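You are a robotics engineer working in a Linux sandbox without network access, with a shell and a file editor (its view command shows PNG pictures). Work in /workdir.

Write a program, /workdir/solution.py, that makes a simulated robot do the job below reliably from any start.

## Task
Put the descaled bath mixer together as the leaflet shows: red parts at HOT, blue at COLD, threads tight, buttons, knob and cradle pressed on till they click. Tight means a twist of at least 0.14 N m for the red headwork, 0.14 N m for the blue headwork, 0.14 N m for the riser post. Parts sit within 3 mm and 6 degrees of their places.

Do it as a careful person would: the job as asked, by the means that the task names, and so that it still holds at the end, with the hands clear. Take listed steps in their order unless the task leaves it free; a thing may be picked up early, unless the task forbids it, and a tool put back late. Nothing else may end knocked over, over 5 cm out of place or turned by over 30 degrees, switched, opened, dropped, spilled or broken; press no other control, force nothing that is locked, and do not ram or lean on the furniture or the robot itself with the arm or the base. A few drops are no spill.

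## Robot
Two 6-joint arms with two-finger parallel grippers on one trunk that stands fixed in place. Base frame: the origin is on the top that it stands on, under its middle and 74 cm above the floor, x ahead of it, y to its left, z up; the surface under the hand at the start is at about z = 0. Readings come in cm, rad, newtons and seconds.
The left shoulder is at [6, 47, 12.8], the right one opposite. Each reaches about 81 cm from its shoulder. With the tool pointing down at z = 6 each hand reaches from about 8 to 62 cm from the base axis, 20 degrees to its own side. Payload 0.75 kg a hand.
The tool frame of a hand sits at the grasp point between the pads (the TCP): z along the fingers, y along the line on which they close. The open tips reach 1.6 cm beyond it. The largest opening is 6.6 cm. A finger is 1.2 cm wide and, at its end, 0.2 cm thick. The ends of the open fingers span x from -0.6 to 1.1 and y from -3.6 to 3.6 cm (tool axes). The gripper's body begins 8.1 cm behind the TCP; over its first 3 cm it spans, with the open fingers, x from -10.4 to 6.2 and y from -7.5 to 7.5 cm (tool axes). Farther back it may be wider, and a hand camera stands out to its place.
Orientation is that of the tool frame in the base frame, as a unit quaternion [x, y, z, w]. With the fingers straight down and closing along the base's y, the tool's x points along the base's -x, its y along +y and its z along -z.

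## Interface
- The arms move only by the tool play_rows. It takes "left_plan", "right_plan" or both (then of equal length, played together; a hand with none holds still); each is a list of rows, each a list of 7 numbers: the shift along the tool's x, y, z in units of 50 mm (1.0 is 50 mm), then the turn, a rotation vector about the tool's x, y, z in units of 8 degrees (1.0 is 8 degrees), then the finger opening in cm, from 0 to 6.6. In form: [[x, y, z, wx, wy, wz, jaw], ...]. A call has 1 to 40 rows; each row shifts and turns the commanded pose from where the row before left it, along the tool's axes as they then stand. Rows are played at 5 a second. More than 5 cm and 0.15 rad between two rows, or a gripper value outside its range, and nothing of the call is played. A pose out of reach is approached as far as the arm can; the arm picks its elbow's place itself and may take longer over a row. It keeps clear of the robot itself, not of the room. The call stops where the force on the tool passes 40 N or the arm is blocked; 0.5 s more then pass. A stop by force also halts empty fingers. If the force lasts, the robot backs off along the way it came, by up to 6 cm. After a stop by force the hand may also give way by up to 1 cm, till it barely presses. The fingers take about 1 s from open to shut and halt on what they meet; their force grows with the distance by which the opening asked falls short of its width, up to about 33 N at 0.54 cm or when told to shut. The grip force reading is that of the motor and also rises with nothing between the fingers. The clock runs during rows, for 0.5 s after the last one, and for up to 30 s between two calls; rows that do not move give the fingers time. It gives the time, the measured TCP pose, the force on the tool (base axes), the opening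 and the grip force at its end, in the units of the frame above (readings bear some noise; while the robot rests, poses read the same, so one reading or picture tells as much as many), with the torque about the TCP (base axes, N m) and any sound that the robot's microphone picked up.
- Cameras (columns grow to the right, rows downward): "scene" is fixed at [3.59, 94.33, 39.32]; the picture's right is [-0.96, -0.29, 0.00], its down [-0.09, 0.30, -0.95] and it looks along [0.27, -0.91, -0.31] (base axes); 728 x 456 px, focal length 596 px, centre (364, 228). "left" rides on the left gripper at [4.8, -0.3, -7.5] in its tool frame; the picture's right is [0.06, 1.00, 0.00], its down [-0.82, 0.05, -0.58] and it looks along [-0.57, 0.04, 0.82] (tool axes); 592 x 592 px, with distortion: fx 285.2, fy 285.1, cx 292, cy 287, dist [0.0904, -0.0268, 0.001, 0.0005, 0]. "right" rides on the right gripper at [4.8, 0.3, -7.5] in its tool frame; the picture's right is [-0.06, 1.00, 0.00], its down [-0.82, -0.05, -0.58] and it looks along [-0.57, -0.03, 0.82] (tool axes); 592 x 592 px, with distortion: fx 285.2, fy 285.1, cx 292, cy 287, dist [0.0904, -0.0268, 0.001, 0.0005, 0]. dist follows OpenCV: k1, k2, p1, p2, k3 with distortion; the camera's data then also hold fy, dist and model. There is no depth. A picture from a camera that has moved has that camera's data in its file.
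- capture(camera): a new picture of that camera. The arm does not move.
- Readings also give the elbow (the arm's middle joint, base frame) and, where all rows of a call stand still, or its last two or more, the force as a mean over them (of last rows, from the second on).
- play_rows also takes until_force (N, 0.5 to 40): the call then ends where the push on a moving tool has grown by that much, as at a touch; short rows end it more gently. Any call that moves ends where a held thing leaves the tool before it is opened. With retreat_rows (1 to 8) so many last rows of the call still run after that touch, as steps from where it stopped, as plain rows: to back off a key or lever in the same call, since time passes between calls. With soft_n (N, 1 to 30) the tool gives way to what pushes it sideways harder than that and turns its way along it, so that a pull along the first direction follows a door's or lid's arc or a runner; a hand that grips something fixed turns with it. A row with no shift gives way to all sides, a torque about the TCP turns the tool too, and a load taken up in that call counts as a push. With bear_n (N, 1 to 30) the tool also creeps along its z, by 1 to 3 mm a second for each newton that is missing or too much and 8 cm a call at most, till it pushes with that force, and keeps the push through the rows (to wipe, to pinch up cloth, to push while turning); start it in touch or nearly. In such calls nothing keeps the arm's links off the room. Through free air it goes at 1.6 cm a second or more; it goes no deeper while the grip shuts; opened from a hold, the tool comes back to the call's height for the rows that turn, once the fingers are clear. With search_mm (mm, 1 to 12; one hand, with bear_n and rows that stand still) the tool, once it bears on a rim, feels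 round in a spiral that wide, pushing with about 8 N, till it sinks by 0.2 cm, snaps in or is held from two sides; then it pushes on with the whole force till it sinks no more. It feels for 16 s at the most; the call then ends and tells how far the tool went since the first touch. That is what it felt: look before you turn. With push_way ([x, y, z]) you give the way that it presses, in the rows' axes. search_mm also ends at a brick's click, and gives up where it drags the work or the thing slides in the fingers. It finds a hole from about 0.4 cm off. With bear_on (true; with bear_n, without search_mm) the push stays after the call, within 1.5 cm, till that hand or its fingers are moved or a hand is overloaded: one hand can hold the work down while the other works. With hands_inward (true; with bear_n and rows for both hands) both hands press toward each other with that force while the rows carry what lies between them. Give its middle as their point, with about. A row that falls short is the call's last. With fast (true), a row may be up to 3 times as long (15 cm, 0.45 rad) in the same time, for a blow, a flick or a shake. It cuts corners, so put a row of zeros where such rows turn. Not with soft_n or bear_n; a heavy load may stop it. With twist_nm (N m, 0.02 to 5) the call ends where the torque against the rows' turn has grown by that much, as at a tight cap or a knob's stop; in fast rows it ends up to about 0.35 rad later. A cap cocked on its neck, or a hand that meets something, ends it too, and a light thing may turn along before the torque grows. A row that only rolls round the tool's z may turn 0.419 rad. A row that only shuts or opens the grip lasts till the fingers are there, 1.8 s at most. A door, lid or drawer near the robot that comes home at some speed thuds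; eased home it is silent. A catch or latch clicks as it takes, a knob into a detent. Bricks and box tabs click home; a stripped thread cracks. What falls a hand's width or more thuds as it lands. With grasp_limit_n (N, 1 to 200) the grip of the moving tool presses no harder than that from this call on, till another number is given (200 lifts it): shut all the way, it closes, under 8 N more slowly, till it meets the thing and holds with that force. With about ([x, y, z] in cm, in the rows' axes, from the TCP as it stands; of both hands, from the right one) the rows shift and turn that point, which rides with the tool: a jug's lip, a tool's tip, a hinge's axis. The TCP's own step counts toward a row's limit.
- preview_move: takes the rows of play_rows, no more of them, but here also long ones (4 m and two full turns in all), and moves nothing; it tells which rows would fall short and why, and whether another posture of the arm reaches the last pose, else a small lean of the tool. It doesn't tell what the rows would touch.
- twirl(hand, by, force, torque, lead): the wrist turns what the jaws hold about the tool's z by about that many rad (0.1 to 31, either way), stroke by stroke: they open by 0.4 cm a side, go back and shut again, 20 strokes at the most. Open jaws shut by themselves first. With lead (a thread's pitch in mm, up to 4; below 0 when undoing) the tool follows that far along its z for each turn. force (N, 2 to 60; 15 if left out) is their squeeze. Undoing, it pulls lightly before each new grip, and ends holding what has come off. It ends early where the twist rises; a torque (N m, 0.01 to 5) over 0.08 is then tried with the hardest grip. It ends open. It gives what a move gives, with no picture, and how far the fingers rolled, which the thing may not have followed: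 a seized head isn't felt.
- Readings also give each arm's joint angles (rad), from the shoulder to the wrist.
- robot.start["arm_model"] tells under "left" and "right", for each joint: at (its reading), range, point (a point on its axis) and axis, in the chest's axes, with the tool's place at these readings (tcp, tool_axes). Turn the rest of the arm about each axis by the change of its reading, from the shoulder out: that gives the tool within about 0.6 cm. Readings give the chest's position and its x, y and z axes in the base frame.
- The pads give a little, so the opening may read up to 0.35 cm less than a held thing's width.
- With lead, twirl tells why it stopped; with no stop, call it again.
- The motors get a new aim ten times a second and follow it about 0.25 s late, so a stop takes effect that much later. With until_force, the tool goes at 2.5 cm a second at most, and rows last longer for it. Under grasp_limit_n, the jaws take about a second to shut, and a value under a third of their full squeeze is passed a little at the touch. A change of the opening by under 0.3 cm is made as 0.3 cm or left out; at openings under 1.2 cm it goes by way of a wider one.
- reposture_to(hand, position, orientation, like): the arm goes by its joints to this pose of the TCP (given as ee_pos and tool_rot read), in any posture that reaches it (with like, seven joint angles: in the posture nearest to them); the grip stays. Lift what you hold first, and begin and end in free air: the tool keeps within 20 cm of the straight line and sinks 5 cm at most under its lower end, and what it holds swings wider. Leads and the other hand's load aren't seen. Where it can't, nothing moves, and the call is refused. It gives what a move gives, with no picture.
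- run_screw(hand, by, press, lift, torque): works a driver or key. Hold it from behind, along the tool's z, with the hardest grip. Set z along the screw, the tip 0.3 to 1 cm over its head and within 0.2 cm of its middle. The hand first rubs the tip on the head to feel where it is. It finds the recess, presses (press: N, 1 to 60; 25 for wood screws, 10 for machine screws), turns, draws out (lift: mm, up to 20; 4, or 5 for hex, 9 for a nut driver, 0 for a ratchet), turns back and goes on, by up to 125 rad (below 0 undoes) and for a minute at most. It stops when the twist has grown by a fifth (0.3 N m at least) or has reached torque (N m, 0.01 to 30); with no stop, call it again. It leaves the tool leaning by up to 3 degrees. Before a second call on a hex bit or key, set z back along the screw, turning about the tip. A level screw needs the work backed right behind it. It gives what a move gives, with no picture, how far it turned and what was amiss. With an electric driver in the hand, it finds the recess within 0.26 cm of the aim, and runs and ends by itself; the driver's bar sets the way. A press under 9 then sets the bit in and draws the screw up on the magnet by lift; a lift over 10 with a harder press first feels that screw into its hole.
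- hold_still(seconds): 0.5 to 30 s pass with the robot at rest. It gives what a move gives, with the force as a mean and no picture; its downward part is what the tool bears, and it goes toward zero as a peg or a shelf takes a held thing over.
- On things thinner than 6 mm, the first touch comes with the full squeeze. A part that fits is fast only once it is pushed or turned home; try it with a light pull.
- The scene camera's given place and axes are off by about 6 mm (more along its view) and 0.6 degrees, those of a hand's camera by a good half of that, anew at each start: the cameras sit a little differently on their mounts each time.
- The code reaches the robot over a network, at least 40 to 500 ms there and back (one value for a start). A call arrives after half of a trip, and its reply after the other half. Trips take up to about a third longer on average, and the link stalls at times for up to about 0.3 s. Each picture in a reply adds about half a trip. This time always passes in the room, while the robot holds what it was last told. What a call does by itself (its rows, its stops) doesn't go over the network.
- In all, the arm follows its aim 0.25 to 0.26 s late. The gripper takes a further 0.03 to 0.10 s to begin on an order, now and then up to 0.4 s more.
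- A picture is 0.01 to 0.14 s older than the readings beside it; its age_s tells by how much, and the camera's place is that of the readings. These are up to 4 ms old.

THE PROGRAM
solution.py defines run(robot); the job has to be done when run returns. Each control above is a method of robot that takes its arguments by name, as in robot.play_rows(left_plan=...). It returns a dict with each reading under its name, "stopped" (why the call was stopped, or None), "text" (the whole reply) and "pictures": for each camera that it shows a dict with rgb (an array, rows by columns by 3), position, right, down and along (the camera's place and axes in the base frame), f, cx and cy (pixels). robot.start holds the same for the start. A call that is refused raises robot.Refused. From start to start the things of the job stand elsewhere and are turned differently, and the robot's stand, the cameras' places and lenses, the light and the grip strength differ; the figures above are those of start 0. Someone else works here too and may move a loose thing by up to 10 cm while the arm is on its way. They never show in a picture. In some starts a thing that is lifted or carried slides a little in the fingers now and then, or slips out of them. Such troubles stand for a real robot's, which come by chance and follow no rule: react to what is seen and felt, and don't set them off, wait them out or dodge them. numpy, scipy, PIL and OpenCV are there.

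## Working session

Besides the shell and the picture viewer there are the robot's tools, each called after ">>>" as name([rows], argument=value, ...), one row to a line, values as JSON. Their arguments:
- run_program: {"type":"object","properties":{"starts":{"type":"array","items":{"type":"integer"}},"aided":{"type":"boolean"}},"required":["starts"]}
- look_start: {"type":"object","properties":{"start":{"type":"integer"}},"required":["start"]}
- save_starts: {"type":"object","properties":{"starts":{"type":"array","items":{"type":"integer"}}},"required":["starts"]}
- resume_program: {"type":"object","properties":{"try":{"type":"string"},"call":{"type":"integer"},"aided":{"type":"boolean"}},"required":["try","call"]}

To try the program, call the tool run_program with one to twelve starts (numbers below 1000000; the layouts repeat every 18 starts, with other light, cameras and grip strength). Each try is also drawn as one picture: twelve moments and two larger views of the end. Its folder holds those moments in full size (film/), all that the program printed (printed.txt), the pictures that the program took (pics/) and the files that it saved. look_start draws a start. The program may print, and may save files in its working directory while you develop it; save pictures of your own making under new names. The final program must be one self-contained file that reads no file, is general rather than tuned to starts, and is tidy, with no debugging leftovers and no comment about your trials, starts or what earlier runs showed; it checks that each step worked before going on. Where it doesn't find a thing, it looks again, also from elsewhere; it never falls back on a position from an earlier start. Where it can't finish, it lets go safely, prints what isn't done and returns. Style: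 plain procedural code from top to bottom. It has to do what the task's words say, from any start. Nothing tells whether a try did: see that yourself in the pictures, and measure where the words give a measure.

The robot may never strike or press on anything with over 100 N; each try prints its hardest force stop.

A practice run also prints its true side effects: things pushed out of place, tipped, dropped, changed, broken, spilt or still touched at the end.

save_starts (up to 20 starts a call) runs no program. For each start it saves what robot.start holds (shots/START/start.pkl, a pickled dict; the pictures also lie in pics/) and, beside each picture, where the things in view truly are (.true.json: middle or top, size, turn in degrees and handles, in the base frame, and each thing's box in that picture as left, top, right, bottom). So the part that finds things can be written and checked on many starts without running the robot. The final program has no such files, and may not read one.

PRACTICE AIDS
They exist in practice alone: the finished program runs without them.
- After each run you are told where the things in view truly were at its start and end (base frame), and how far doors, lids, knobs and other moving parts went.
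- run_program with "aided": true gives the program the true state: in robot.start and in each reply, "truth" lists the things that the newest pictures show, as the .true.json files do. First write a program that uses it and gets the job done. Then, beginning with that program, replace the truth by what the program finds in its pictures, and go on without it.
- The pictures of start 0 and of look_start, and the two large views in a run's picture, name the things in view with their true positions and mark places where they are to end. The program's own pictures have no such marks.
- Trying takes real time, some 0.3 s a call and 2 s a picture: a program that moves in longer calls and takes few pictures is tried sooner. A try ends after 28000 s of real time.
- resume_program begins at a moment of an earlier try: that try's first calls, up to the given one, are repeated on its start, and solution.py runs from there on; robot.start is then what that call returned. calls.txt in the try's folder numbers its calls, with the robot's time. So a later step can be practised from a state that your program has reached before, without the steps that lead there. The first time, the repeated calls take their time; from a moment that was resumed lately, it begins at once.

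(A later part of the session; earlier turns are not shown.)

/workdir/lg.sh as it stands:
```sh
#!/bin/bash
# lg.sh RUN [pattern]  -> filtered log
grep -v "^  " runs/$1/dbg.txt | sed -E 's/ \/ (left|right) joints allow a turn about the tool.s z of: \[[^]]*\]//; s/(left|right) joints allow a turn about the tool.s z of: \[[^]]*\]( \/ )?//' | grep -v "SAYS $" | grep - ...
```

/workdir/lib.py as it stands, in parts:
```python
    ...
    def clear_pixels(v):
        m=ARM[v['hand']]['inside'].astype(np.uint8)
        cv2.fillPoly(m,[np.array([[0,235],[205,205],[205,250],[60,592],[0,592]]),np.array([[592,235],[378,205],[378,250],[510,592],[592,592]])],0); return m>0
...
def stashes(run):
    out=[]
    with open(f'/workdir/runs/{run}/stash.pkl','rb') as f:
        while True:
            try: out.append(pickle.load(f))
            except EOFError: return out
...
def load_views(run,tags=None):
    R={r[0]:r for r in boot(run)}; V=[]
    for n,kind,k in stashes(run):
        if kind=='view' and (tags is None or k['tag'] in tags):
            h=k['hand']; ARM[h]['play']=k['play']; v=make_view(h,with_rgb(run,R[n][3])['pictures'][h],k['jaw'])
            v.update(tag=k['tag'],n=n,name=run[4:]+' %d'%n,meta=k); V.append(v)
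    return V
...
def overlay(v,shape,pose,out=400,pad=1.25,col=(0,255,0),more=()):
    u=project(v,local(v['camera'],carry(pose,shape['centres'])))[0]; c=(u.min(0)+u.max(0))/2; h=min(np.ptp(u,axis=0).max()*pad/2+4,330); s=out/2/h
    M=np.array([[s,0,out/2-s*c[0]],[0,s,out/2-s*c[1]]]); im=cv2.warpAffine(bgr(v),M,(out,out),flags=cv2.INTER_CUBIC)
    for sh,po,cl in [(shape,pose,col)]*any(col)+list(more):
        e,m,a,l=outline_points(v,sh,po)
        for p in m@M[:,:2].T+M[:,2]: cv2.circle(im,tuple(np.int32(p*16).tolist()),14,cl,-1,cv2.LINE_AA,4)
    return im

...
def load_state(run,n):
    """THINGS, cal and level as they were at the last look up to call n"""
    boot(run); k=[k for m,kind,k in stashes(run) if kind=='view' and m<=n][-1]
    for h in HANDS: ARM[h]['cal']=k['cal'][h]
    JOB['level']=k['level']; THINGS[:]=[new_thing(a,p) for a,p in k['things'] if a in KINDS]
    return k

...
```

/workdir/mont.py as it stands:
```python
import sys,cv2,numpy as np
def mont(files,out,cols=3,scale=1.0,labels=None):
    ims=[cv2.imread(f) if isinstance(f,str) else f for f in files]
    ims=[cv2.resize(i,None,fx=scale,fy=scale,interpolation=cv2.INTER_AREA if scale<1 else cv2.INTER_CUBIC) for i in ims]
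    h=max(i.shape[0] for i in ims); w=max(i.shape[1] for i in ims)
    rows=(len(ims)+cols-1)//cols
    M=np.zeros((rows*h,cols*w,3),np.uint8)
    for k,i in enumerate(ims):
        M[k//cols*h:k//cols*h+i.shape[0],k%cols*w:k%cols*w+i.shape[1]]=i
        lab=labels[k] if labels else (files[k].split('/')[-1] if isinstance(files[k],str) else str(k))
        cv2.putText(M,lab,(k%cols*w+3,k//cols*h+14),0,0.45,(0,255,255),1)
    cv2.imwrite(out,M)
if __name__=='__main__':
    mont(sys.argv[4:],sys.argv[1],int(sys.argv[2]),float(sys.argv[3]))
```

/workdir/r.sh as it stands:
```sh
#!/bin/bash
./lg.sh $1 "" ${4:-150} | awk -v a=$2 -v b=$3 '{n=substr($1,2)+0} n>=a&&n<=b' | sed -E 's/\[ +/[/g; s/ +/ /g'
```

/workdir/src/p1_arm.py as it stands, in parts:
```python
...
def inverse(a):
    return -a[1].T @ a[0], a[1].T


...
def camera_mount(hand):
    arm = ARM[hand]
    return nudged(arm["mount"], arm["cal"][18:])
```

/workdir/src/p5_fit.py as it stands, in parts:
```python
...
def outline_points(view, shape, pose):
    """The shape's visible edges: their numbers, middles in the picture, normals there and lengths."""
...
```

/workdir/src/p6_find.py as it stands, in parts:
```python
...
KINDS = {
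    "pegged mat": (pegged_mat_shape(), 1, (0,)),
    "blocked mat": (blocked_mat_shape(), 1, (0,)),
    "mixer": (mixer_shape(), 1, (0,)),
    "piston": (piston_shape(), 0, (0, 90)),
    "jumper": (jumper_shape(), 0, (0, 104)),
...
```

```bash
cd /workdir && R=runs/015_start112; python3 mont.py v/a.png 4 1 $R/s0401_held.jpg $R/s0401_mixer.jpg $R/s0412_part.jpg $R/s0422_part.jpg $R/s0428_held.jpg $R/s0428_mixer.jpg $R/s0479_held.jpg $R/s0479_mixer.jpg; sed -n 60,167p src/p4_shapes.py
```

```text
def joined(*shapes):
    firsts = np.cumsum([0] + [len(shape["quads"]) for shape in shapes])
    whole = {key: np.concatenate([shape[key] for shape in shapes]) for key in ("quads", "normals", "stuff", "ends", "crisp")}
    whole["sides"] = np.vstack([shape["sides"] + first for shape, first in zip(shapes, firsts)])
    quads = whole["quads"]
    whole["centres"] = quads.mean(1)
    outside = whole["centres"] + 0.7 * whole["normals"]
    whole["open"] = (cKDTree(whole["centres"]).query(outside)[0] > 0.5) | (whole["stuff"] == BLACK)
    whole["slab"] = (whole["stuff"] == (MAT if MAT in whole["stuff"] else WOOD))
    whole["areas"] = norm(np.cross(quads[:, 2] - quads[:, 0], quads[:, 3] - quads[:, 1])) / 2
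    return whole


def copies(shapes, count):
    return [moved(shape, (np.zeros(3), rot_z(2 * np.pi * k / count))) for k in range(count) for shape in shapes]


def jumper_shape():
    return joined(lathe([(0, 0, BLACK), (0.9, 0, BLACK), (0.9, 0.3, BRASS), (0.91, 0.5, BRASS), (0.31, 0.5, BRASS),
                         (0.31, 2.88, BRASS), (0.21, 3.0, BRASS), (0, 3.0)]))


def piston_shape():
    return joined(lathe([(0, 0, BRASS), (0.69, 0, BRASS), (0.815, 0.13, BRASS), (0.815, 0.43, BLACK), (0.815, 0.78, BRASS),
                         (0.815, 2.42, BLACK), (0.815, 2.77, BRASS), (0.815, 3.07, BRASS), (0.69, 3.2, BRASS), (0, 3.2)]))


def headwork_shape(colour):
    return joined(
        lathe([(0.38, 0.5, BORE), (0.38, 0, BRASS), (0.92, 0, BRASS), (1.0, 0.8)]),
        lathe([(0.6, 0.8, BRASS), (1.5, 0.8, BRASS), (1.5, 2.0, BRASS), (0.6, 2.0)], ORIGIN, polygon(circle(6), 0.3)),
        lathe([(0.88, 2.0, BRASS), (0.92, 2.2, colour), (0.92, 3.12, colour), (0.4, 3.12, BRASS), (0.4, 6.72, BRASS),
               (0.3, 6.8, BRASS), (0, 6.8)]))


def shroud_shape():
    return joined(lathe([(1.0, 2.7, BORE), (1.85, 1.3, BORE), (1.9, 0, CHROME), (2.06, 0, CHROME), (1.97, 0.9, CHROME),
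                         (1.9, 1.7, CHROME), (1.54, 2.46, CHROME), (1.0, 3.1, CHROME), (0.48, 3.1, BLACK), (0.48, 2.8, BLACK),
                         (0, 2.8)]))


def handle_shape():
    spoke = lathe([(0.34, 0.9, CHROME), (0.32, 1.78, CHROME), (0.52, 2.3, CHROME), (0.55, 2.5, CHROME), (0.28, 2.8, CHROME),
                   (0, 2.8)], along((0, 0, 1.2), (1, 0, 0)), circle(12))
    hub = lathe([(0, 0.5, BLACK), (0.44, 0.5, BLACK), (0.44, 0, CHROME), (0.95, 0, CHROME), (1.08, 1.6, CHROME),
                 (0.96, 2.0, CHROME), (0.44, 2.0, BLACK), (0.44, 1.5, BLACK), (0, 1.5)])
    return joined(hub, *copies([spoke], 4))


def button_shape(colour):
    return joined(lathe([(0, 0.5, BORE), (0.42, 0.5, BORE), (0.42, 0, CHROME), (1.04, 0, CHROME), (1.04, 0.44, colour),
                         (1.05, 1.1, colour), (0.92, 1.4, colour), (0, 1.4)]))


def knob_shape():
    return joined(lathe([(0, 0.8, BORE), (0.35, 0.8, BORE), (0.35, 0, WHITE), (1.0, 0, WHITE), (1.07, 1.72, WHITE),
                         (0.82, 2.2, WHITE), (0, 2.2)]))


def riser_shape():
    return joined(lathe([(0, 0.9, BORE), (1.3, 0.9, BORE), (1.3, 0, CHROME), (1.78, 0, CHROME), (1.78, 1.2, CHROME),
                         (1.6, 1.45, CHROME), (1.32, 2.2, CHROME), (0.7, 3.2, CHROME), (0.7, 8.4, CHROME), (0.9, 8.85, CHROME),
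                         (0.9, 9.5, CHROME), (0.4, 9.5, BRASS), (0.4, 10.6, BRASS), (0.3, 10.7, BRASS), (0, 10.7)]))


def cradle_shape():
    prong = [(0, 1.8), (0.95, 1.85), (1.48, 2.3), (1.48, 3.55), (2.02, 4.47)]
    forks = [piece for side in (-1, 1) for piece in tube([(3.8, side * y, z) for y, z in prong], 0.28, 10)]
    hub = lathe([(0.42, 0.5, BORE), (0.42, 0, CHROME), (0.9, 0, CHROME), (0.9, 1.78, CHROME), (0.7, 2.0, CHROME), (0, 2.0)])
    return joined(hub, *copies(forks + [block((0.6, -0.42, 1.7), (3.6, 0.42, 2.0), CHROME, 0.3)], 2))


def handset_shape():
    """The grip lies along x, and the head hangs at its -x end."""
    grip = lathe([(0.63, -7.6, CHROME), (0.63, -5.7, CHROME), (1.12, -5.7, CHROME), (1.28, -5.3, CHROME), (1.1, -4.95, WHITE),
                  (1.1, 5.9, CHROME), (1.28, 6.25, CHROME), (1.12, 6.64, CHROME), (0.8, 6.64, BRASS), (0.8, 8.15, BRASS),
                  (0, 8.15)], along((0, 0, 0), (1, 0, 0)))
    head = lathe([(0, -3.4, CHROME), (2.5, -3.4, CHROME), (2.62, -2.95, CHROME), (1.23, -2.25, CHROME), (0.68, -1.5, CHROME),
                  (0.63, -1.1)], (vec(-9.1, 0, 0), EYE))
    return joined(grip, head, *tube([(-7.6, 0, 0), (-8.65, 0, -0.15), (-9.1, 0, -1.1)], 0.63))


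def mixer_shape():
    """COLD is at +x and the spout points to -y."""
    port = lathe([(2.6, 2, CHROME), (2.6, 2.35, CHROME), (1.35, 3.15, CHROME), (1.35, 4.15, CHROME), (2.05, 5.7, CHROME),
                  (2.05, 8.47, CHROME), (1.06, 8.47, BORE), (1.06, 6, BORE), (0, 6)], (vec(9, 0, 0), EYE))
    centre = lathe([(1.2, 4.2, CHROME), (1.96, 4.8, CHROME), (1.96, 8.27, CHROME), (1.23, 8.27, BRASS), (1.23, 9.08, BRASS),
                    (0.94, 9.08, BORE), (0.94, 7, BORE), (0, 7)])
    pin = lathe([(0.8, 7, CHROME), (0.8, 8.1, CHROME), (0.29, 8.1, BRASS), (0.29, 9.2, BRASS), (0, 9.2)],
                (vec(0, -5.6, 0), EYE), circle(16))
    spout = tube([(0, -1.8, 5.7), (0, -6.7, 6.3), (0, -8.1, 6.0), (0, -8.85, 4.55)], 1.05)
    board = block((-13.5, -7.68, 0), (13.5, 5.3, BOARD_TOP), WOOD, 1)
    return joined(centre, pin, board, *spout, *copies([port] + tube([(2, 0, 5.74), (7, 0, 5.74)], 1.1), 2))


def mat_shape(width, *fittings):
    return joined(block((-10.5, -width / 2, 0), (10.5, width / 2, MAT_TOP), MAT, 1), *fittings)


def pegged_mat_shape():
    return mat_shape(20, *[lathe([(0.3, 0.8, WOOD), (0.3, 2, WOOD), (0, 2)], (vec(7.5, y, 0), EYE), circle(8))
                           for y in (-1.5, 5.5)])


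def blocked_mat_shape():
    return mat_shape(24, *[block((5.5, y - 0.4, 0.8), (9.5, y + 0.4, 4.3), WOOD, 0.5) for y in (-5.8, 1.9)])
```

View /workdir/v/a.png

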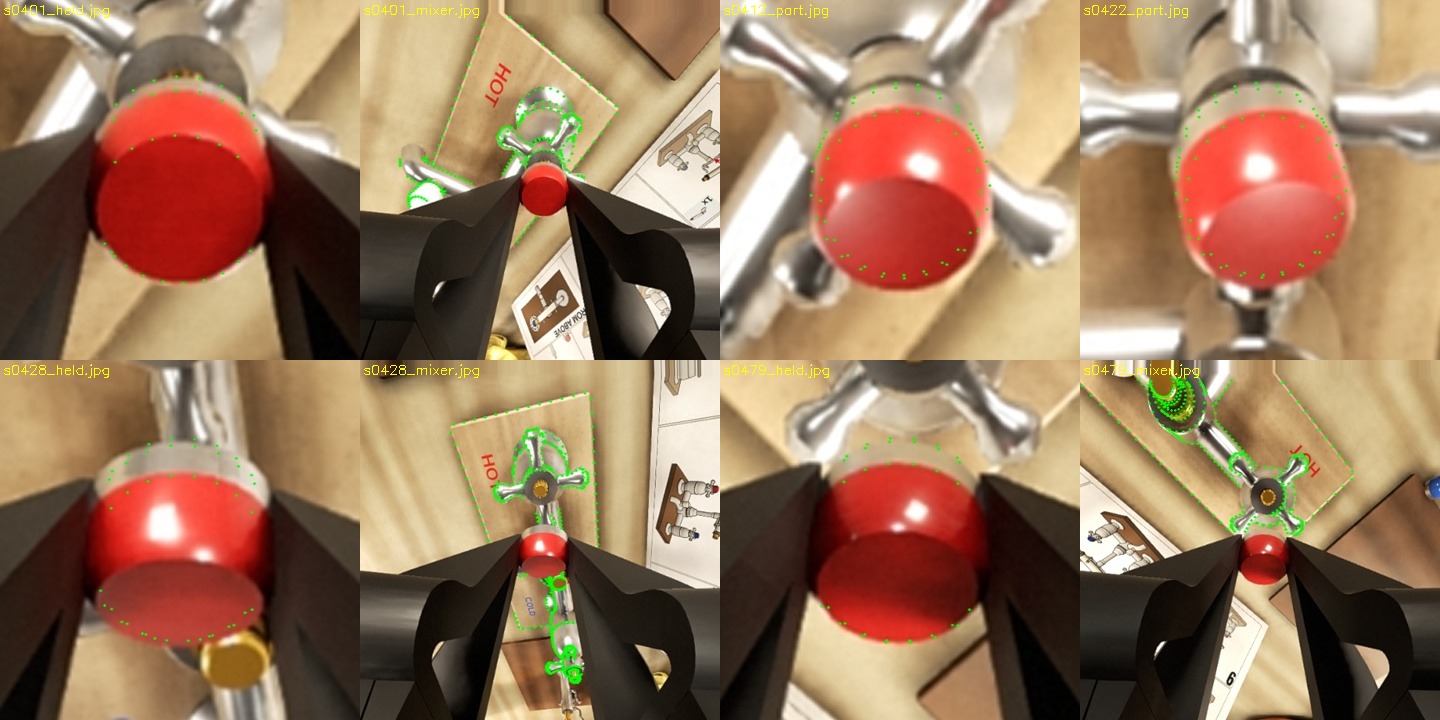

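```bash
cd /workdir && sed -n 1,60p src/p4_shapes.py; cat src/p5_fit.py
```

```text
# ---------------------------------------------------------------- shapes
# A shape is a mesh of small quads.  A profile runs from the bottom, up the outside and into the bore,
# as rows of radius, height and the stuff of the band that follows.

BRASS, CHROME, RED, BLUE, WHITE, WOOD, MAT, BLACK, BORE = range(9)
MAT_TOP, BOARD_TOP = 0.8, 2.0


def circle(sides):
    turns = np.arange(sides) * 2 * np.pi / sides
    return np.c_[np.cos(turns), np.sin(turns)]


def polygon(corners, step):
    return np.vstack([np.linspace(a, b, int(norm(b - a) / step + 0.993), endpoint=False)
                      for a, b in zip(corners, np.roll(corners, -1, 0))])


def lathe(profile, pose=ORIGIN, outline=circle(24), step=0.4):
    rows = np.array([(*row, 0)[:3] for row in profile], float)
    size = vec(norm(outline).max(), 1)
    counts = (norm(np.diff(rows[:, :2], axis=0) * size) / step + 0.993).astype(int)
    fine = np.vstack([np.linspace(a, b, n, endpoint=False) for a, b, n in zip(rows, rows[1:], counts)] + [rows[-1]])
    stuff = np.repeat(rows[:-1, 2], counts).astype(int)
    grid = carry(pose, np.dstack([fine[:, None, :1] * outline, np.repeat(fine[:, 1:2], len(outline), 1)]))
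    beside = np.roll(grid, -1, 1)
    quads = np.stack([grid[:-1], beside[:-1], beside[1:], grid[1:]], 2).reshape(-1, 4, 3)
    faces = np.arange(len(quads)).reshape(len(stuff), -1)
    ends = np.vstack([np.stack(pair, 2).reshape(-1, 2, 3) for pair in ((grid[1:-1], beside[1:-1]), (grid[:-1], grid[1:]))])
    sides = np.vstack([np.stack(pair, 2).reshape(-1, 2) for pair in ((faces[:-1], faces[1:]), (np.roll(faces, 1, 1), faces))])
    normals = unit(np.cross(quads[:, 2] - quads[:, 0], quads[:, 3] - quads[:, 1]))
    stuff = np.repeat(stuff, len(outline))
    bent = (normals[sides[:, 0]] * normals[sides[:, 1]]).sum(1) < 0.72
    return {"quads": quads, "normals": normals, "stuff": stuff, "ends": ends, "sides": sides,
            "crisp": bent & (stuff[sides[:, 0]] < BLACK) | (stuff[sides[:, 0]] != stuff[sides[:, 1]])}


def along(start, way):
    return vec(*start), swing(UP, unit(vec(*way)))


def tube(points, radius, sides=16):
    points = np.array(points, float)
    return [lathe([(radius, 0, CHROME), (radius, norm(b - a))], along(a, b - a), circle(sides))
            for a, b in zip(points, points[1:])]


def block(low, high, stuff, step):
    (x0, y0, z0), (x1, y1, z1) = low, high
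    corners = np.array([(1, 1), (-1, 1), (-1, -1), (1, -1)]) * vec(x1 - x0, y1 - y0) / 2
    return lathe([(0, z0, stuff), (1, z0, stuff), (1, z1, stuff), (0, z1)], (vec(x0 + x1, y0 + y1, 0) / 2, EYE),
                 polygon(corners, step), 2 * step)


def moved(shape, pose):
    return dict(shape, quads=carry(pose, shape["quads"]), ends=carry(pose, shape["ends"]),
                normals=shape["normals"] @ pose[1].T)



# ---------------------------------------------------------------- fitting shapes to pictures

FINGER_EDGES = (((0.83, 0.15, 1.6), (1.57, 1.66, -2.0), 14), ((-0.16, 0, 1.6), (-2.31, 0.58, -4.5), 20),
                ((0.83, 0, 1.6), (-0.16, 0, 1.6), 6))
FINGER_HULLS = (((0.83, 0, 1.6), (-0.16, 0, 1.6), (0.83, 0.15, 1.6), (2.1, 0.57, -4.4), (2.1, 2.66, -4.4),
                 (-3.2, 0.8, -7), (-3.2, 2.7, -7)),
                ((2.1, 0.57, -4.4), (2.1, 2.7, -4.4), (3.1, 0.7, -5.3), (3.1, 2.7, -5.3), (2.8, 0.7, -7.5), (2.8, 2.9, -7.5),
                 (-3.2, 0.8, -7), (-3.2, 2.9, -7), (-3.2, 0.3, -8.1), (-3.2, 2.9, -8.1)))


def on_finger(points, side, opening):
    return (np.array(points, float) + vec(0, opening / 2, 0)) * vec(1, side, 1)


def clear_pixels(view):
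    """Where the picture shows the room, not the hand's own fingers."""
    if "clear" not in view:
        hidden = np.uint8(~ARM[view["hand"]]["inside"])
        for hull in FINGER_HULLS:
            for side in (-1, 1):
                pixels = project(view, local(camera_mount(view["hand"]), on_finger(hull, side, view["jaw"])))[0]
                cv2.fillConvexPoly(hidden, cv2.convexHull(np.int32(pixels.round())), 1)
        view["clear"] = cv2.dilate(hidden, np.ones((5, 5), np.uint8)) == 0
    return view["clear"]


def pick(image, pixels):
    """The image's values at these pixels; zero outside it."""
    x, y = np.moveaxis(np.int32(pixels + 0.5), -1, 0)
    inside = (x >= 0) & (y >= 0) & (x < image.shape[1]) & (y < image.shape[0])
    values = image[y * inside, x * inside]
    values[~inside] = 0
    return values


def draw(view, shape, pose):
    """For each pixel, one more than the number of the quad seen there; and which quads face the camera."""
    seen = chain(inverse(view["camera"]), pose)
    pixels, depth = project(view, carry(seen, shape["quads"]))
    sightlines = shape["centres"] - inverse(seen)[0]
    front = (sightlines * shape["normals"]).sum(1) < 0
    order = np.flatnonzero(front & (shape["stuff"] != WOOD) & (shape["stuff"] != MAT) & (depth.min(1) > 1))
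    order = order[np.argsort(-depth[order].mean(1))]
    image = np.zeros(view["rgb"].shape[:2], np.uint16)
    for number, corners in zip(order.tolist(), np.int32(pixels[order] * 16)):
        cv2.fillConvexPoly(image, corners, number + 1, shift=4)
    return image, front, np.r_[1e3, depth.mean(1)]


def behind(view, things):
    """The view, with the depth from which on these things hide others."""
    depth = np.full(view["rgb"].shape[:2], 1e3, np.float32)
    for thing in things:
        image, _, depths = draw(view, thing["shape"], thing["pose"])
        depth = np.minimum(depth, np.float32(depths)[image])
    return dict(view, depth=depth)


def outline_points(view, shape, pose):
    """The shape's visible edges: their numbers, middles in the picture, normals there and lengths."""
    image, front, depths = draw(view, shape, pose)
    one, two = front[shape["sides"]].T
    edges = np.flatnonzero((one != two) | (shape["crisp"] & one))
    ends, depth = project(view, local(view["camera"], carry(pose, shape["ends"][edges])))
    middle, way = ends.mean(1), ends[:, 1] - ends[:, 0]
    across = unit(way[:, ::-1] * vec(1, -1))
    cover = np.max([depths[pick(image, middle + k * across)] for k in (-1, 0, 1)], 0)
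    if "depth" in view:
        cover = np.minimum(cover, pick(view["depth"], middle))
    good = (depth.min(1) > 2) & (depth.mean(1) < cover + 0.3) & (norm(way) > 0.7)
    for k in (-2, 2):
        good &= pick(clear_pixels(view), middle + k * across)
    return edges[good], middle[good], across[good], norm(way)[good]


def edge_peaks(rgb, middles, across, reach):
    """Searches across each edge; gives the offsets of the steps in colour there, and how clear they are."""
    offsets = np.arange(-reach - 1, reach + 1.1, 0.5)
    beside = across[:, ::-1] * vec(1, -1)
    lines = [middles[:, None] + offsets[:, None] * across[:, None] + k * beside[:, None] for k in (-1.5, 0, 1.5)]
    lines = [cv2.remap(rgb, np.float32(line), None, cv2.INTER_CUBIC).astype(np.float32) for line in lines]
    mean = cv2.blur(sum(lines) / 3, (3, 1))
    step = norm(mean[:, 2:] - mean[:, :-2]) - norm(lines[2] - lines[0])[:, 1:-1] / 6
    step /= 5 + 0.06 * mean[:, 1:-1].mean(2)
    left, mid, right = step[:, :-2], step[:, 1:-1], step[:, 2:]
    clear = np.where((mid > left) & (mid >= right) & (mid > 0), mid ** 2 / (1 + mid ** 2), 0)
    where = offsets[2:-2] + 0.25 * (right - left) / np.maximum(2 * mid - left - right, 1e-6)
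    best = np.argsort(-clear, 1)[:, :3 + int(reach / 2)]
    return np.take_along_axis(where, best, 1), np.take_along_axis(clear, best, 1)


def pixel_slopes(view, points, across):
    """How fast points move across their edges in the picture as they move in the base frame."""
    C, R = view["camera"]
    p = local(view["camera"], points)
    slopes = np.c_[across, -(across * p[:, :2]).sum(1) / p[:, 2]] / p[:, 2:]
    return ARM[view["hand"]]["f"] * slopes @ R.T


def weigh_peaks(where, clear, expected, width):
    """For each edge: how far its peaks lie from where it is expected, and how much to trust that."""
    miss = where - expected[:, None]
    share = clear * np.exp(-0.5 * (miss / width[:, None]) ** 2)
    total = share.sum(1)
    return (share * miss).sum(1) / (total + 1e-9), total / (total + 0.25)


def fit(shape, pose, views, spread, reaches=(0.3, 0.12), prior=None, shake=0.04):
    """Moves a shape onto the edges in the pictures.

    spread is how far (shift, turn) it may well lie from the prior pose, reaches how far each pass searches,
    shake how far each picture may be off by itself, besides a doubt about the distance that it tells.
    Gives the pose and the share of its edges that were found.
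    """
    prior = pose if prior is None else prior
    firmness = np.diag(np.array(spread, float) ** -2) if np.ndim(spread) == 1 else np.linalg.inv(spread)
    for reach in reaches:
        found = []
        for view in views:
            edges, middles, across, lengths = outline_points(view, shape, pose)
            if len(edges) < 8:
                continue
            points = carry(pose, shape["ends"][edges].mean(1))
            slopes = pixel_slopes(view, points, across)
            scale = norm(slopes)
            peaks = edge_peaks(view["rgb"], middles, across, int(np.clip(1.6 * reach * np.median(scale), 3, 30)))
            ray = 0.6 * (points.mean(0) - view["camera"][0]) / norm(middles.std(0))
            found.append((np.c_[slopes, np.cross(points - pose[0], slopes)], scale, np.minimum(lengths, 8) / 8, *peaks,
                          np.linalg.inv(shake ** 2 * EYE + np.outer(ray, ray))))
        if not found:
            return pose, 0.0
        step, own = np.zeros(6), np.zeros((len(found), 3))
        for shrink in np.geomspace(0.7, 0.25, 7):
            H, g, hit, keep = firmness.copy(), firmness @ (gap(prior, pose) - step), 0, []
            for (J, scale, size, where, clear, steadiness), shift in zip(found, own):
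                width = np.maximum(shrink * reach * scale, 0.7)
                miss, trust = weigh_peaks(where, clear, J @ step + J[:, :3] @ shift, width)
                weighted = J.T * size * trust / (0.5 * width.mean()) ** 2
                Hv, gv = weighted @ J, weighted @ (miss + J[:, :3] @ shift)
                give = np.linalg.inv(Hv[:3, :3] + steadiness)
                H += Hv - Hv[:, :3] @ give @ Hv[:3]
                g += gv - Hv[:, :3] @ give @ gv[:3]
                hit += size @ trust
                keep.append((give, Hv[:3], gv[:3]))
            change = np.linalg.solve(H, g)
            step += change
            own = [give @ (gv - Hv @ change) for give, Hv, gv in keep]
        pose = nudged(pose, step)
    return pose, hit / sum(item[2].sum() for item in found)


def sight_fingers(hand, views):
    """Finds where the camera sits on its hand from the outline of the open fingers."""
    arm = ARM[hand]
    rgb = np.maximum(np.median([view["rgb"] for view in views], 0), 60).astype(np.uint8)
    ends = np.vstack([np.stack([line[1:-2], line[2:-1]], 1) for line in (np.linspace(a, b, n + 3) for a, b, n in FINGER_EDGES)])
    ends = np.vstack([on_finger(ends, side, views[0]["jaw"]) for side in (-1, 1)])
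    value, firmness = arm["cal"][18:], np.diag(CAL_SPREAD[18:] ** -2)
    for reach in (20, 10, 5, 3):
        view = {"hand": hand, "camera": nudged(arm["mount"], value)}
        pixels = project(view, local(view["camera"], ends))[0]
        across = unit((pixels[:, 1] - pixels[:, 0])[:, ::-1] * vec(1, -1))
        where, clear = edge_peaks(rgb, pixels.mean(1), across, reach)
        clear *= (clear > 0.6) & pick(arm["inside"], pixels.mean(1))[:, None]
        slopes = -pixel_slopes(view, ends.mean(1), across)
        J, step = np.c_[slopes, np.cross(ends.mean(1) - view["camera"][0], slopes)], np.zeros(6)
        for width in np.geomspace(0.6 * reach, 0.25 * reach, 4):
            miss, trust = weigh_peaks(where, clear, J @ step, np.full(len(J), width))
            H = J.T * trust @ J / (0.7 * width) ** 2
            step += np.linalg.solve(H + firmness, J.T @ (trust * miss) / (0.7 * width) ** 2 - firmness @ (value + step))
        value = value + step
    if trust.mean() > 0.35:
        arm["mount_seen"] = value, H + firmness
    dbg("fingers", hand, value[:3], np.degrees(value[3:]), trust.mean())  #DEV
```

```bash
cd /workdir && ./lg.sh 015_start115 "PLAN|SETBACK|DONE|AGAIN|FOUND|END|TURN|PRESS|seat|HEARD" 170 | awk -F'[][ ]' '$2>=500 && $2<=642' | head -50;  ./r.sh 015_start115 642 654 200; cat lib.py | head -80
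```

```text
[526 1052s] DONE 15 None
[526 1052s] PLAN cradle 3.55 cradle direct right (0, 0, -20) [ 41.23 -38.9    3.03]
[548 1089s] seat? [-0.03 -0.04  0.05] [0.54 3.27]
[548 1089s] PRESS 1.85 right [ 0.19  0.34 -0.92]
[556 1107s] HEARD snap
[560 1112s] seat? [ 0.02 -0.01  0.05] [0.62 3.87]
[560 1112s] TURN cradle 5.71 3.87
[572 1131s] seat? [-0.09  0.07  0.02] [0.58 4.12]
[572 1131s] TURN cradle 7.19 4.12
[583 1144s] seat? [-0.02 -0.02 -0.04] [0.51 3.62]
[583 1144s] TURN cradle 8.8 3.62
[594 1157s] seat? [ 0.01 -0.02 -0.02] [0.52 3.72]
[594 1157s] TURN cradle 9.31 3.72
[598 1170s] SETBACK something is in the fingers' way
[600 1173s] seat? [ 0.07 -0.06 -0.01] [0.94 3.62]
[600 1173s] TURN cradle 9.43 3.62
[605 1189s] SETBACK something is in the fingers' way
[607 1192s] seat? [-0.1   0.04 -0.  ] [0.36 3.52]
[607 1192s] TURN cradle 9.8 3.52
[618 1211s] seat? [-0.13  0.01 -0.03] [0.22 3.76]
[618 1211s] TURN cradle 10.6 3.76
[622 1224s] SETBACK something is in the fingers' way
[624 1227s] seat? [-0.17  0.05 -0.03] [0.51 3.7 ]
[624 1227s] TURN cradle 10.7 3.7
[636 1250s] seat? [-0.    0.03 -0.02] [0.49 3.89]
[636 1250s] TURN cradle 10.8 3.89
[640 1263s] SETBACK something is in the fingers' way
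[642 1267s] seat? [ 0.1  -0.03 -0.01] [0.53 4.04]
[642 1267s] TURN cradle 11.8 4.04
[642 1267s] seat? [0.1 -0.03 -0.01] [0.53 4.04]
[642 1267s] TURN cradle 11.8 4.04
[645 1278s] part cradle [-0.01 1.62 -0.12 0.28 -0.23 0.1 ] [0.64 1. 1. ]
[647 1282s] at part [-0.6 -0.49 -0.06] [5.4 -6.6 1.8]
[648 1283s] opening 1.75
[649 1283s] held [1.85 -0.1 1.05 0.27 0.8 -0.23] [0.62 1. 1. ]
[649 1283s] mixer [-0.07 1.4 0.08 0.5 0.1 0.1 ] 0.592
[654 1289s] mixer [0.28 -0.31 0.25 -0.11 -0.07 0.07] 0.606
[654 1289s] part cradle [-0.25 1.01 -0.26 0.4 0.1 1.81] [0.63 1. 1. ]
[654 1289s] seat? [-0.1 -0.01 -0.03] [0.41 3.9 ]
[654 1289s] TURN cradle 12.1 3.9
"""dev: load the src modules into one namespace, plus helpers for old recordings"""
import os
os.environ.setdefault('OMP_NUM_THREADS','1'); os.environ.setdefault('OPENBLAS_NUM_THREADS','1')
import glob,pickle,sys,time
def dbg(*a,**k): pass
for _f in sorted(glob.glob('/workdir/src/p*.py')): exec(compile(open(_f).read(),_f,'exec'))
np.set_printoptions(precision=2,suppress=True,linewidth=170); cv2.setNumThreads(1)
from mont import mont
deg=np.degrees; rad=np.radians
if 'clear_pixels' not in globals():
    def clear_pixels(v):
        m=ARM[v['hand']]['inside'].astype(np.uint8)
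        cv2.fillPoly(m,[np.array([[0,235],[205,205],[205,250],[60,592],[0,592]]),np.array([[592,235],[378,205],[378,250],[510,592],[592,592]])],0); return m>0
def load_old(run):
    st=pickle.load(open(f'/workdir/shots/{run.split("start")[1]}/start.pkl','rb')); read_arm_model(st)
    for h in HANDS: read_camera(h,st); ARM[h].pop('mount_seen',None)
    V=[]; prev={}
    for d in pickle.load(open(f'/workdir/runs/{run}/log.pkl','rb')):
        h=d['h']
        if d['kind']=='play':
            q=solve(h,read_pose(h,d))
            if h in prev: ARM[h]['play']=np.clip(ARM[h]['play']+(q-prev[h])/0.004,-1,1)
            prev[h]=q
        else:
            pic=dict(d['cam'],rgb=cv2.imread(f'/workdir/runs/{run}/'+d['file'])[:,:,::-1].copy())
            v=make_view(h,pic,6.6); v['thing']=d.get('thing'); v['truth']=d.get('truth'); v['name']=run[4:]+' '+d['file'][2:5]; V.append(v)
    return V
def load_cal(run):
    V=load_old(run); cal,cams=pickle.load(open(f'/workdir/runs/{run}/cal.pkl','rb'))
    for h in HANDS: ARM[h]['cal']=cal[h]
    for v,c in zip(V,cams): v['camera']=c
    return V
def records(run):
    out=[]
    with open(f'/workdir/runs/{run}/rec.pkl','rb') as f:
        while True:
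            try: out.append(pickle.load(f))
            except EOFError: return out
def stashes(run):
    out=[]
    with open(f'/workdir/runs/{run}/stash.pkl','rb') as f:
        while True:
            try: out.append(pickle.load(f))
            except EOFError: return out
def with_rgb(run,d):
    d=dict(d,pictures={c:dict(p,rgb=cv2.imread(f'/workdir/runs/{run}/'+p['file'])[:,:,::-1].copy()) for c,p in d['pictures'].items()}); return d
def boot(run):
    R=records(run); st=with_rgb(run,R[0][3]); read_arm_model(st)
    for h in HANDS: ARM[h].pop('mount_seen',None); ARM[h].pop('q',None); read_camera(h,st)
    return R
def load_views(run,tags=None):
    R={r[0]:r for r in boot(run)}; V=[]
    for n,kind,k in stashes(run):
        if kind=='view' and (tags is None or k['tag'] in tags):
            h=k['hand']; ARM[h]['play']=k['play']; v=make_view(h,with_rgb(run,R[n][3])['pictures'][h],k['jaw'])
            v.update(tag=k['tag'],n=n,name=run[4:]+' %d'%n,meta=k); V.append(v)
    return V
def bgr(v): return v['rgb'][:,:,::-1].copy()
import json
def truth(s):
    out=[]
    for f in glob.glob(f'/workdir/shots/{int(s)%18}/pics/*.true.json'):
        d=json.load(open(f)); d=d['things'] if isinstance(d,dict) else d
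        for t in d:
            if not any(t['name']==o['name'] and t.get('centre')==o.get('centre') for o in out): out.append(t)
    return out
def overlay(v,shape,pose,out=400,pad=1.25,col=(0,255,0),more=()):
    u=project(v,local(v['camera'],carry(pose,shape['centres'])))[0]; c=(u.min(0)+u.max(0))/2; h=min(np.ptp(u,axis=0).max()*pad/2+4,330); s=out/2/h
    M=np.array([[s,0,out/2-s*c[0]],[0,s,out/2-s*c[1]]]); im=cv2.warpAffine(bgr(v),M,(out,out),flags=cv2.INTER_CUBIC)
    for sh,po,cl in [(shape,pose,col)]*any(col)+list(more):
        e,m,a,l=outline_points(v,sh,po)
        for p in m@M[:,:2].T+M[:,2]: cv2.circle(im,tuple(np.int32(p*16).tolist()),14,cl,-1,cv2.LINE_AA,4)
    return im

def load_any(run,fresh=False):
    """calibrated views of any run (cached)"""
    old=int(run[:3])<7
    V=load_old(run) if old else load_views(run,['survey'])
    f=f'/workdir/runs/{run}/cal3.pkl'
    if fresh or not os.path.exists(f):
```

```bash
cd /workdir && sed -n 80,200p lib.py; sed -n 1,130p src/p6_find.py
```

```text
    if fresh or not os.path.exists(f):
        calibrate(V); pickle.dump(({h:ARM[h]['cal'] for h in HANDS},[v['camera'] for v in V],JOB['cloud']),open(f,'wb'))
    cal,cams,JOB['cloud']=pickle.load(open(f,'rb'))
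    for h in HANDS: ARM[h]['cal']=cal[h]
    for v,c in zip(V,cams): v['camera']=c
    return V

def load_state(run,n):
    """THINGS, cal and level as they were at the last look up to call n"""
    boot(run); k=[k for m,kind,k in stashes(run) if kind=='view' and m<=n][-1]
    for h in HANDS: ARM[h]['cal']=k['cal'][h]
    JOB['level']=k['level']; THINGS[:]=[new_thing(a,p) for a,p in k['things'] if a in KINDS]
    return k

def load_snap(run,n=None):
    """ARM, THINGS, JOB from the last state snapshot up to call n; gives the step"""
    boot(run); f=[f for f in sorted(glob.glob(f'/workdir/runs/{run}/state*.pkl')) if n is None or int(f[-8:-4])<=n][-1]
    A,T,J,k,m=pickle.load(open(f,'rb'))
    for h in HANDS: ARM[h].update(A[h])
    for t in T: t['shape']=t['shape'] or KINDS[t['kind']][0]
    THINGS[:]=T; JOB.update(J); return STEPS[k]


# ---------------------------------------------------------------- finding things
# Colours are taken relative to the table's, as log red/green, log blue/green and log brightness.
# For each stuff: their means, their spreads and their correlations.

COLOURS = (((0.16, -0.57, -0.52), (0.134, 0.358, 0.45), (-0.85, -0.92, 0.78)),
           ((-0.05, 0.17, -0.19), (0.045, 0.056, 0.33), (-0.79, -0.45, 0.21)),
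           ((1.01, 0.06, -0.63), (0.397, 0.102, 0.39), (-0.29, -0.82, 0.59)),
           ((-0.55, 0.76, -0.58), (0.252, 0.189, 0.35), (-0.81, 0.20, -0.58)),
           ((-0.08, 0.18, 0.26), (0.037, 0.049, 0.17), (-0.86, -0.73, 0.73)),
           ((0.01, -0.01, -0.05), (0.039, 0.048, 0.19), (-0.83, -0.71, 0.67)),
           ((0.24, -0.10, -0.75), (0.045, 0.055, 0.26), (-0.85, -0.53, 0.47)),
           ((-0.02, 0.16, -2.22), (0.123, 0.150, 0.81), (-0.67, -0.08, -0.10)))
GROUND = BORE
CELL = 0.4
TABLE = vec(4, -58), vec(58, 58)

# For each kind of thing: its shape, how often it repeats round its axis (0: round), the tilts at which it rests.
KINDS = {
    "pegged mat": (pegged_mat_shape(), 1, (0,)),
    "blocked mat": (blocked_mat_shape(), 1, (0,)),
    "mixer": (mixer_shape(), 1, (0,)),
    "piston": (piston_shape(), 0, (0, 90)),
    "jumper": (jumper_shape(), 0, (0, 104)),
    "red headwork": (headwork_shape(RED), 6, (0, 90, 100)),
    "blue headwork": (headwork_shape(BLUE), 6, (0, 90, 100)),
    "shroud": (shroud_shape(), 0, (0, 96, 180)),
    "handle": (handle_shape(), 4, (0, 180)),
    "knob": (knob_shape(), 0, (0, 90, 180)),
    "red button": (button_shape(RED), 0, (0, 90, 180)),
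    "blue button": (button_shape(BLUE), 0, (0, 90, 180)),
    "riser": (riser_shape(), 0, (0, 96)),
    "cradle": (cradle_shape(), 2, (0, 75, 180)),
    "handset": (handset_shape(), 1, (0, 60, -60))}
SLABS = ("pegged mat", "blocked mat", "mixer")
THINGS = []


def new_thing(kind, pose):
    return {"kind": kind, "shape": KINDS[kind][0], "pose": pose}


def points_of(thing):
    return carry(thing["pose"], thing["shape"]["centres"])


def middle_of(thing):
    points = points_of(thing)
    return (points.min(0) + points.max(0)) / 2


def ground_height(points, margin=0.0):
    """The height of the table, mat or board under each point."""
    height = np.zeros(points.shape[:-1])
    for thing in THINGS:
        if thing["kind"] in SLABS:
            slab = thing["shape"]["quads"][thing["shape"]["slab"]].reshape(-1, 3)
            p = local(thing["pose"], points)[..., :2]
            inside = ((p > slab.min(0)[:2] - margin) & (p < slab.max(0)[:2] + margin)).all(-1)
            height = np.maximum(height, inside * slab[:, 2].max())
    return height


def find_leaflet():
    """Stands a wall where most of the points seen high over the table lie in one leaning plane."""
    cloud = JOB["cloud"][(JOB["cloud"][:, 2] > 3) & (norm(JOB["cloud"]) < 90)]
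    if len(cloud) < 20:
        return
    a, b, c = cloud[np.random.default_rng(0).integers(len(cloud), size=(3, 500))]
    normals = unit(np.cross(b - a, c - a))
    on = (abs(normals @ cloud.T - (normals * a).sum(1, keepdims=True)) < 0.4) & (abs(normals[:, 2:] - 0.45) < 0.4)
    sheet = cloud[on[on.sum(1).argmax()]]
    if len(sheet) < 20:
        return
    normal = np.linalg.svd(sheet - sheet.mean(0))[2][2]
    normal *= np.sign(normal[2])
    R = rot_z(np.arctan2(-normal[1], -normal[0]))
    lean = np.arcsin(normal[2])
    low, high = np.percentile(sheet @ R[:, 1], (2, 98)) + vec(-5, 5)
    wall = moved(block((0, low, 0), (0.5, high, 29), WHITE, 0.5), (np.zeros(3), rot_y(lean)))
    shape = joined(wall, block((0.5, low, 0), (18, high, 1), WHITE, 0.5))
    THINGS.append({"kind": "leaflet", "shape": shape, "pose": (-R[:, 0] * (sheet.mean(0) @ normal) / np.cos(lean), R)})


def tints(rgb):
    return np.log(rgb + np.float32(6)) @ np.float32([[1, 0, 1 / 3], [-1, -1, 1 / 3], [0, 1, 1 / 3]])


def learn_table_colour(hand, views):
    grid = np.mgrid[16:42, -50:51, 0:1].reshape(3, -1).T
    seen = []
    for view in views:
        pixels = project(view, local(view["camera"], grid))[0]
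        seen.append(tints(pick(view["rgb"], pixels[pick(clear_pixels(view), pixels)])))
    seen = np.vstack(seen)
    ARM[hand]["wood"] = np.median(seen[seen[:, 2] > np.median(seen[:, 2])], 0)


def chances(view):
    """For each pixel of the halved picture, how well it goes with each stuff and with the ground."""
    if "chances" not in view:
        colours = tints(cv2.pyrDown(view["rgb"])) - ARM[view["hand"]]["wood"]
        odds = []
        for mean, spread, (ab, ac, bc) in COLOURS:
            cov = np.array([[1, ab, ac], [ab, 1, bc], [ac, bc, 1]]) * np.outer(spread, spread)
            miss = (colours - np.float32(mean)) @ np.float32(np.linalg.cholesky(np.linalg.inv(cov)))
            odds.append((1 + (miss ** 2).sum(-1) / 5) ** -4 / np.sqrt(np.linalg.det(cov)))
        p = np.dstack(odds + [odds[WOOD] + odds[MAT]]) / sum(odds)[..., None]
        p[..., CHROME] += 0.7 * p[..., WHITE]
        p[..., WHITE] += 0.3 * p[..., CHROME]
        view["chances"] = np.uint8(255 * np.minimum(p, 1))
    return view["chances"]


def gather_evidence(views, low, high):
    """For each cell of a box over the table, the chances of each stuff, as a mean over the pictures.

    Pixels that show a known thing count little, and as ground.
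    """
    axes = [np.arange(a, b, CELL, dtype=np.float32) for a, b in zip(low, high)]
    plane = np.dstack(np.meshgrid(*axes, [0], indexing="ij"))
    total = np.zeros((32,) + plane.shape[:2] + (GROUND + 1,), np.float32)
    count = np.full(total.shape[:3], 0.1, np.float32)
    for view in views:
        known = cv2.dilate(np.uint8(view["depth"] < 1e3), np.ones((5, 5), np.uint8))
        worth = clear_pixels(view) * np.float32(1 - 0.75 * known)
        image = np.where(known[::2, ::2, None], np.uint8(255 * (np.arange(GROUND + 1) == GROUND)), chances(view))
        for level in range(len(total)):
            seen = local(view["camera"], plane + UP * level * CELL)
```

```bash
cd /workdir && sed -n 130,330p src/p6_find.py | grep -n "def " ; sed -n '/^def settle/,/^def find/p' src/p6_find.py; sed -n '/^def likeliest/,/^$/p' src/p6_find.py
cat > t_b.py <<'E'
from lib import *
run='015_start112'
V={v['n']:v for v in load_views(run,['look']) if v['n'] in (401,412,428,430,479,481,530,532,774)}
S={n:k for n,kind,k in stashes(run)}
ims=[]
for n in (401,428,479,532):
    v=V[n]; k=load_state(run,n); nxt=S[min(m for m in S if m>n)]
    h=v['hand']; inside=dict(v,clear=clear_pixels(v),camera=camera_mount(h))
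    pose=inverse(nxt['grip']); print(n,pose[0],pose[1][:,2])
    ims.append(overlay(inside,KINDS['red button'][0],pose,400,1.5,(255,255,0)))
cv2.imwrite('v/a.png',np.hstack(ims))
E
python3 t_b.py
```

```text
9:def telling(shape, R):
15:def sample(weights, count):
19:def resting_origin(shape, R):
25:def template(shape, R):
38:def resting_turns(kind):
50:def likely_poses(kind, volume, plane):
84:def tipped_poses(thing):
93:def best_views(thing, views, count):
103:def colour_match(thing, views):
121:def settle(thing, views, spread, reaches, count=6):
131:def likeliest(guesses):
135:def solid(things):
140:def overlap(a, b):
147:def find(kinds, views, low, high, least=0.42):
151:    def accept(thing, match):
180:def level_world(views):
def settle(thing, views, spread, reaches, count=6):
    """Fits a thing to the pictures and judges how well it matches them."""
    views = best_views(thing, views, count)
    thing["pose"], edges = fit(thing["shape"], thing["pose"], views, spread, reaches)
    colours = 1 if "mat" in thing["kind"] else colour_match(thing, views)
    thing.update(edges=edges, match=edges * colours)
    thing["detail"] = edges, colours, len(views)  #DEV
    return thing


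def likeliest(guesses):
    return max(guesses, key=lambda guess: guess["match"])


def solid(things):
    """A search tree of the things' points that stand above the ground."""
    return cKDTree(np.vstack([points_of(thing)[~thing["shape"]["slab"]] for thing in things]))


def overlap(a, b):
    if (a["kind"] in SLABS) != (b["kind"] in SLABS) and "mixer" not in (a["kind"], b["kind"]):
        return False
    small, large = sorted((a, b), key=lambda thing: thing["shape"]["areas"].sum())
    return np.median(cKDTree(points_of(large)).query(points_of(small)[::5])[0]) < (3 if "mat" in a["kind"] else 0.55)


def find(kinds, views, low, high, least=0.42):
def likeliest(guesses):
    return max(guesses, key=lambda guess: guess["match"])

401 [0.3  0.02 2.01] [-0.01 -0.02 -1.  ]
428 [0.23 0.02 1.82] [ 0.16 -0.02 -0.99]
479 [0.39 0.01 0.86] [ 0.26 -0.04 -0.96]
532 [ 0.4  -0.02  0.7 ] [ 0.29 -0.02 -0.96]
```

View /workdir/v/a.png

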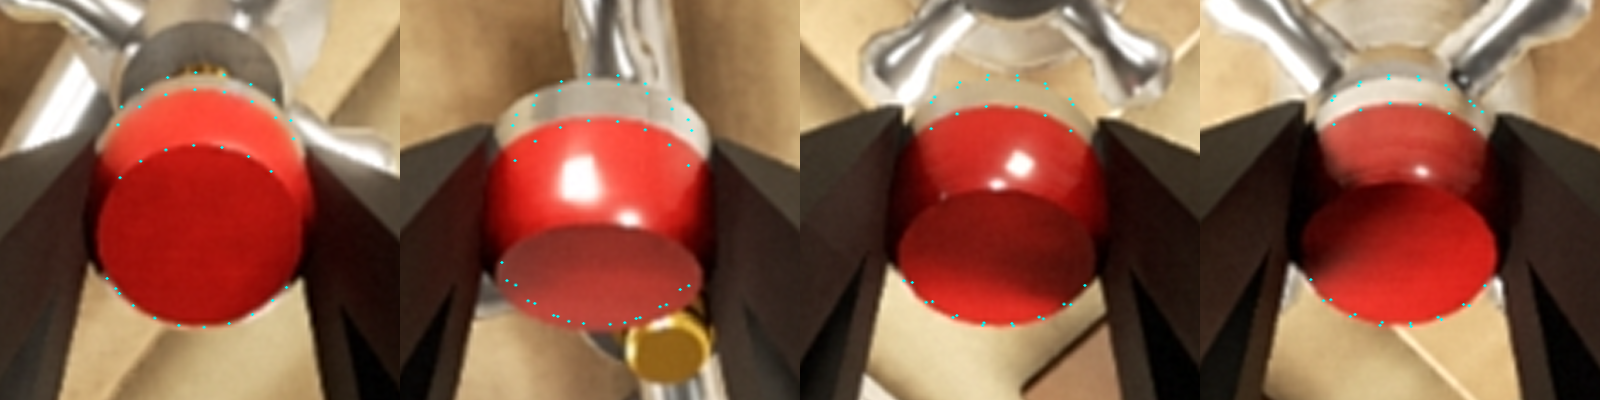

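```bash
cd /workdir && cat >> t_b.py <<'E'
for n in (401,428,479):
    v=V[n]; k=load_state(run,n); nxt=S[min(m for m in S if m>n)]
    h=v['hand']; inside=dict(v,clear=clear_pixels(v),camera=camera_mount(h)); pose=inverse(nxt['grip']); sh=KINDS['red button'][0]
    e,m,a,l=outline_points(inside,sh,pose)
    print(n,v['jaw'],np.unique(sh['ends'][e].mean(1)[:,2].round(2),return_counts=True))
ims=[]
for n in (401,422,428,479):
    v=V.get(n) or [x for x in load_views(run,['look']) if x['n']==n][0]; load_state(run,n); im=bgr(v); im[~clear_pixels(v)]//=3; ims.append(cv2.resize(im[130:330,190:390],(400,400)))
cv2.imwrite('v/a.png',np.hstack(ims))
E
python3 t_b.py
```

```text
401 [0.3  0.02 2.01] [-0.01 -0.02 -1.  ]
428 [0.23 0.02 1.82] [ 0.16 -0.02 -0.99]
479 [0.39 0.01 0.86] [ 0.26 -0.04 -0.96]
532 [ 0.4  -0.02  0.7 ] [ 0.29 -0.02 -0.96]
401 1.98 (array([0.  , 0.44, 1.1 , 1.25, 1.4 ]), array([ 8,  8,  1,  2, 15]))
428 2.0 (array([0.  , 0.44, 1.1 , 1.25, 1.4 ]), array([ 8,  8,  6,  2, 17]))
479 1.92 (array([0.  , 0.44, 1.1 , 1.4 ]), array([ 6,  6,  7, 14]))
```

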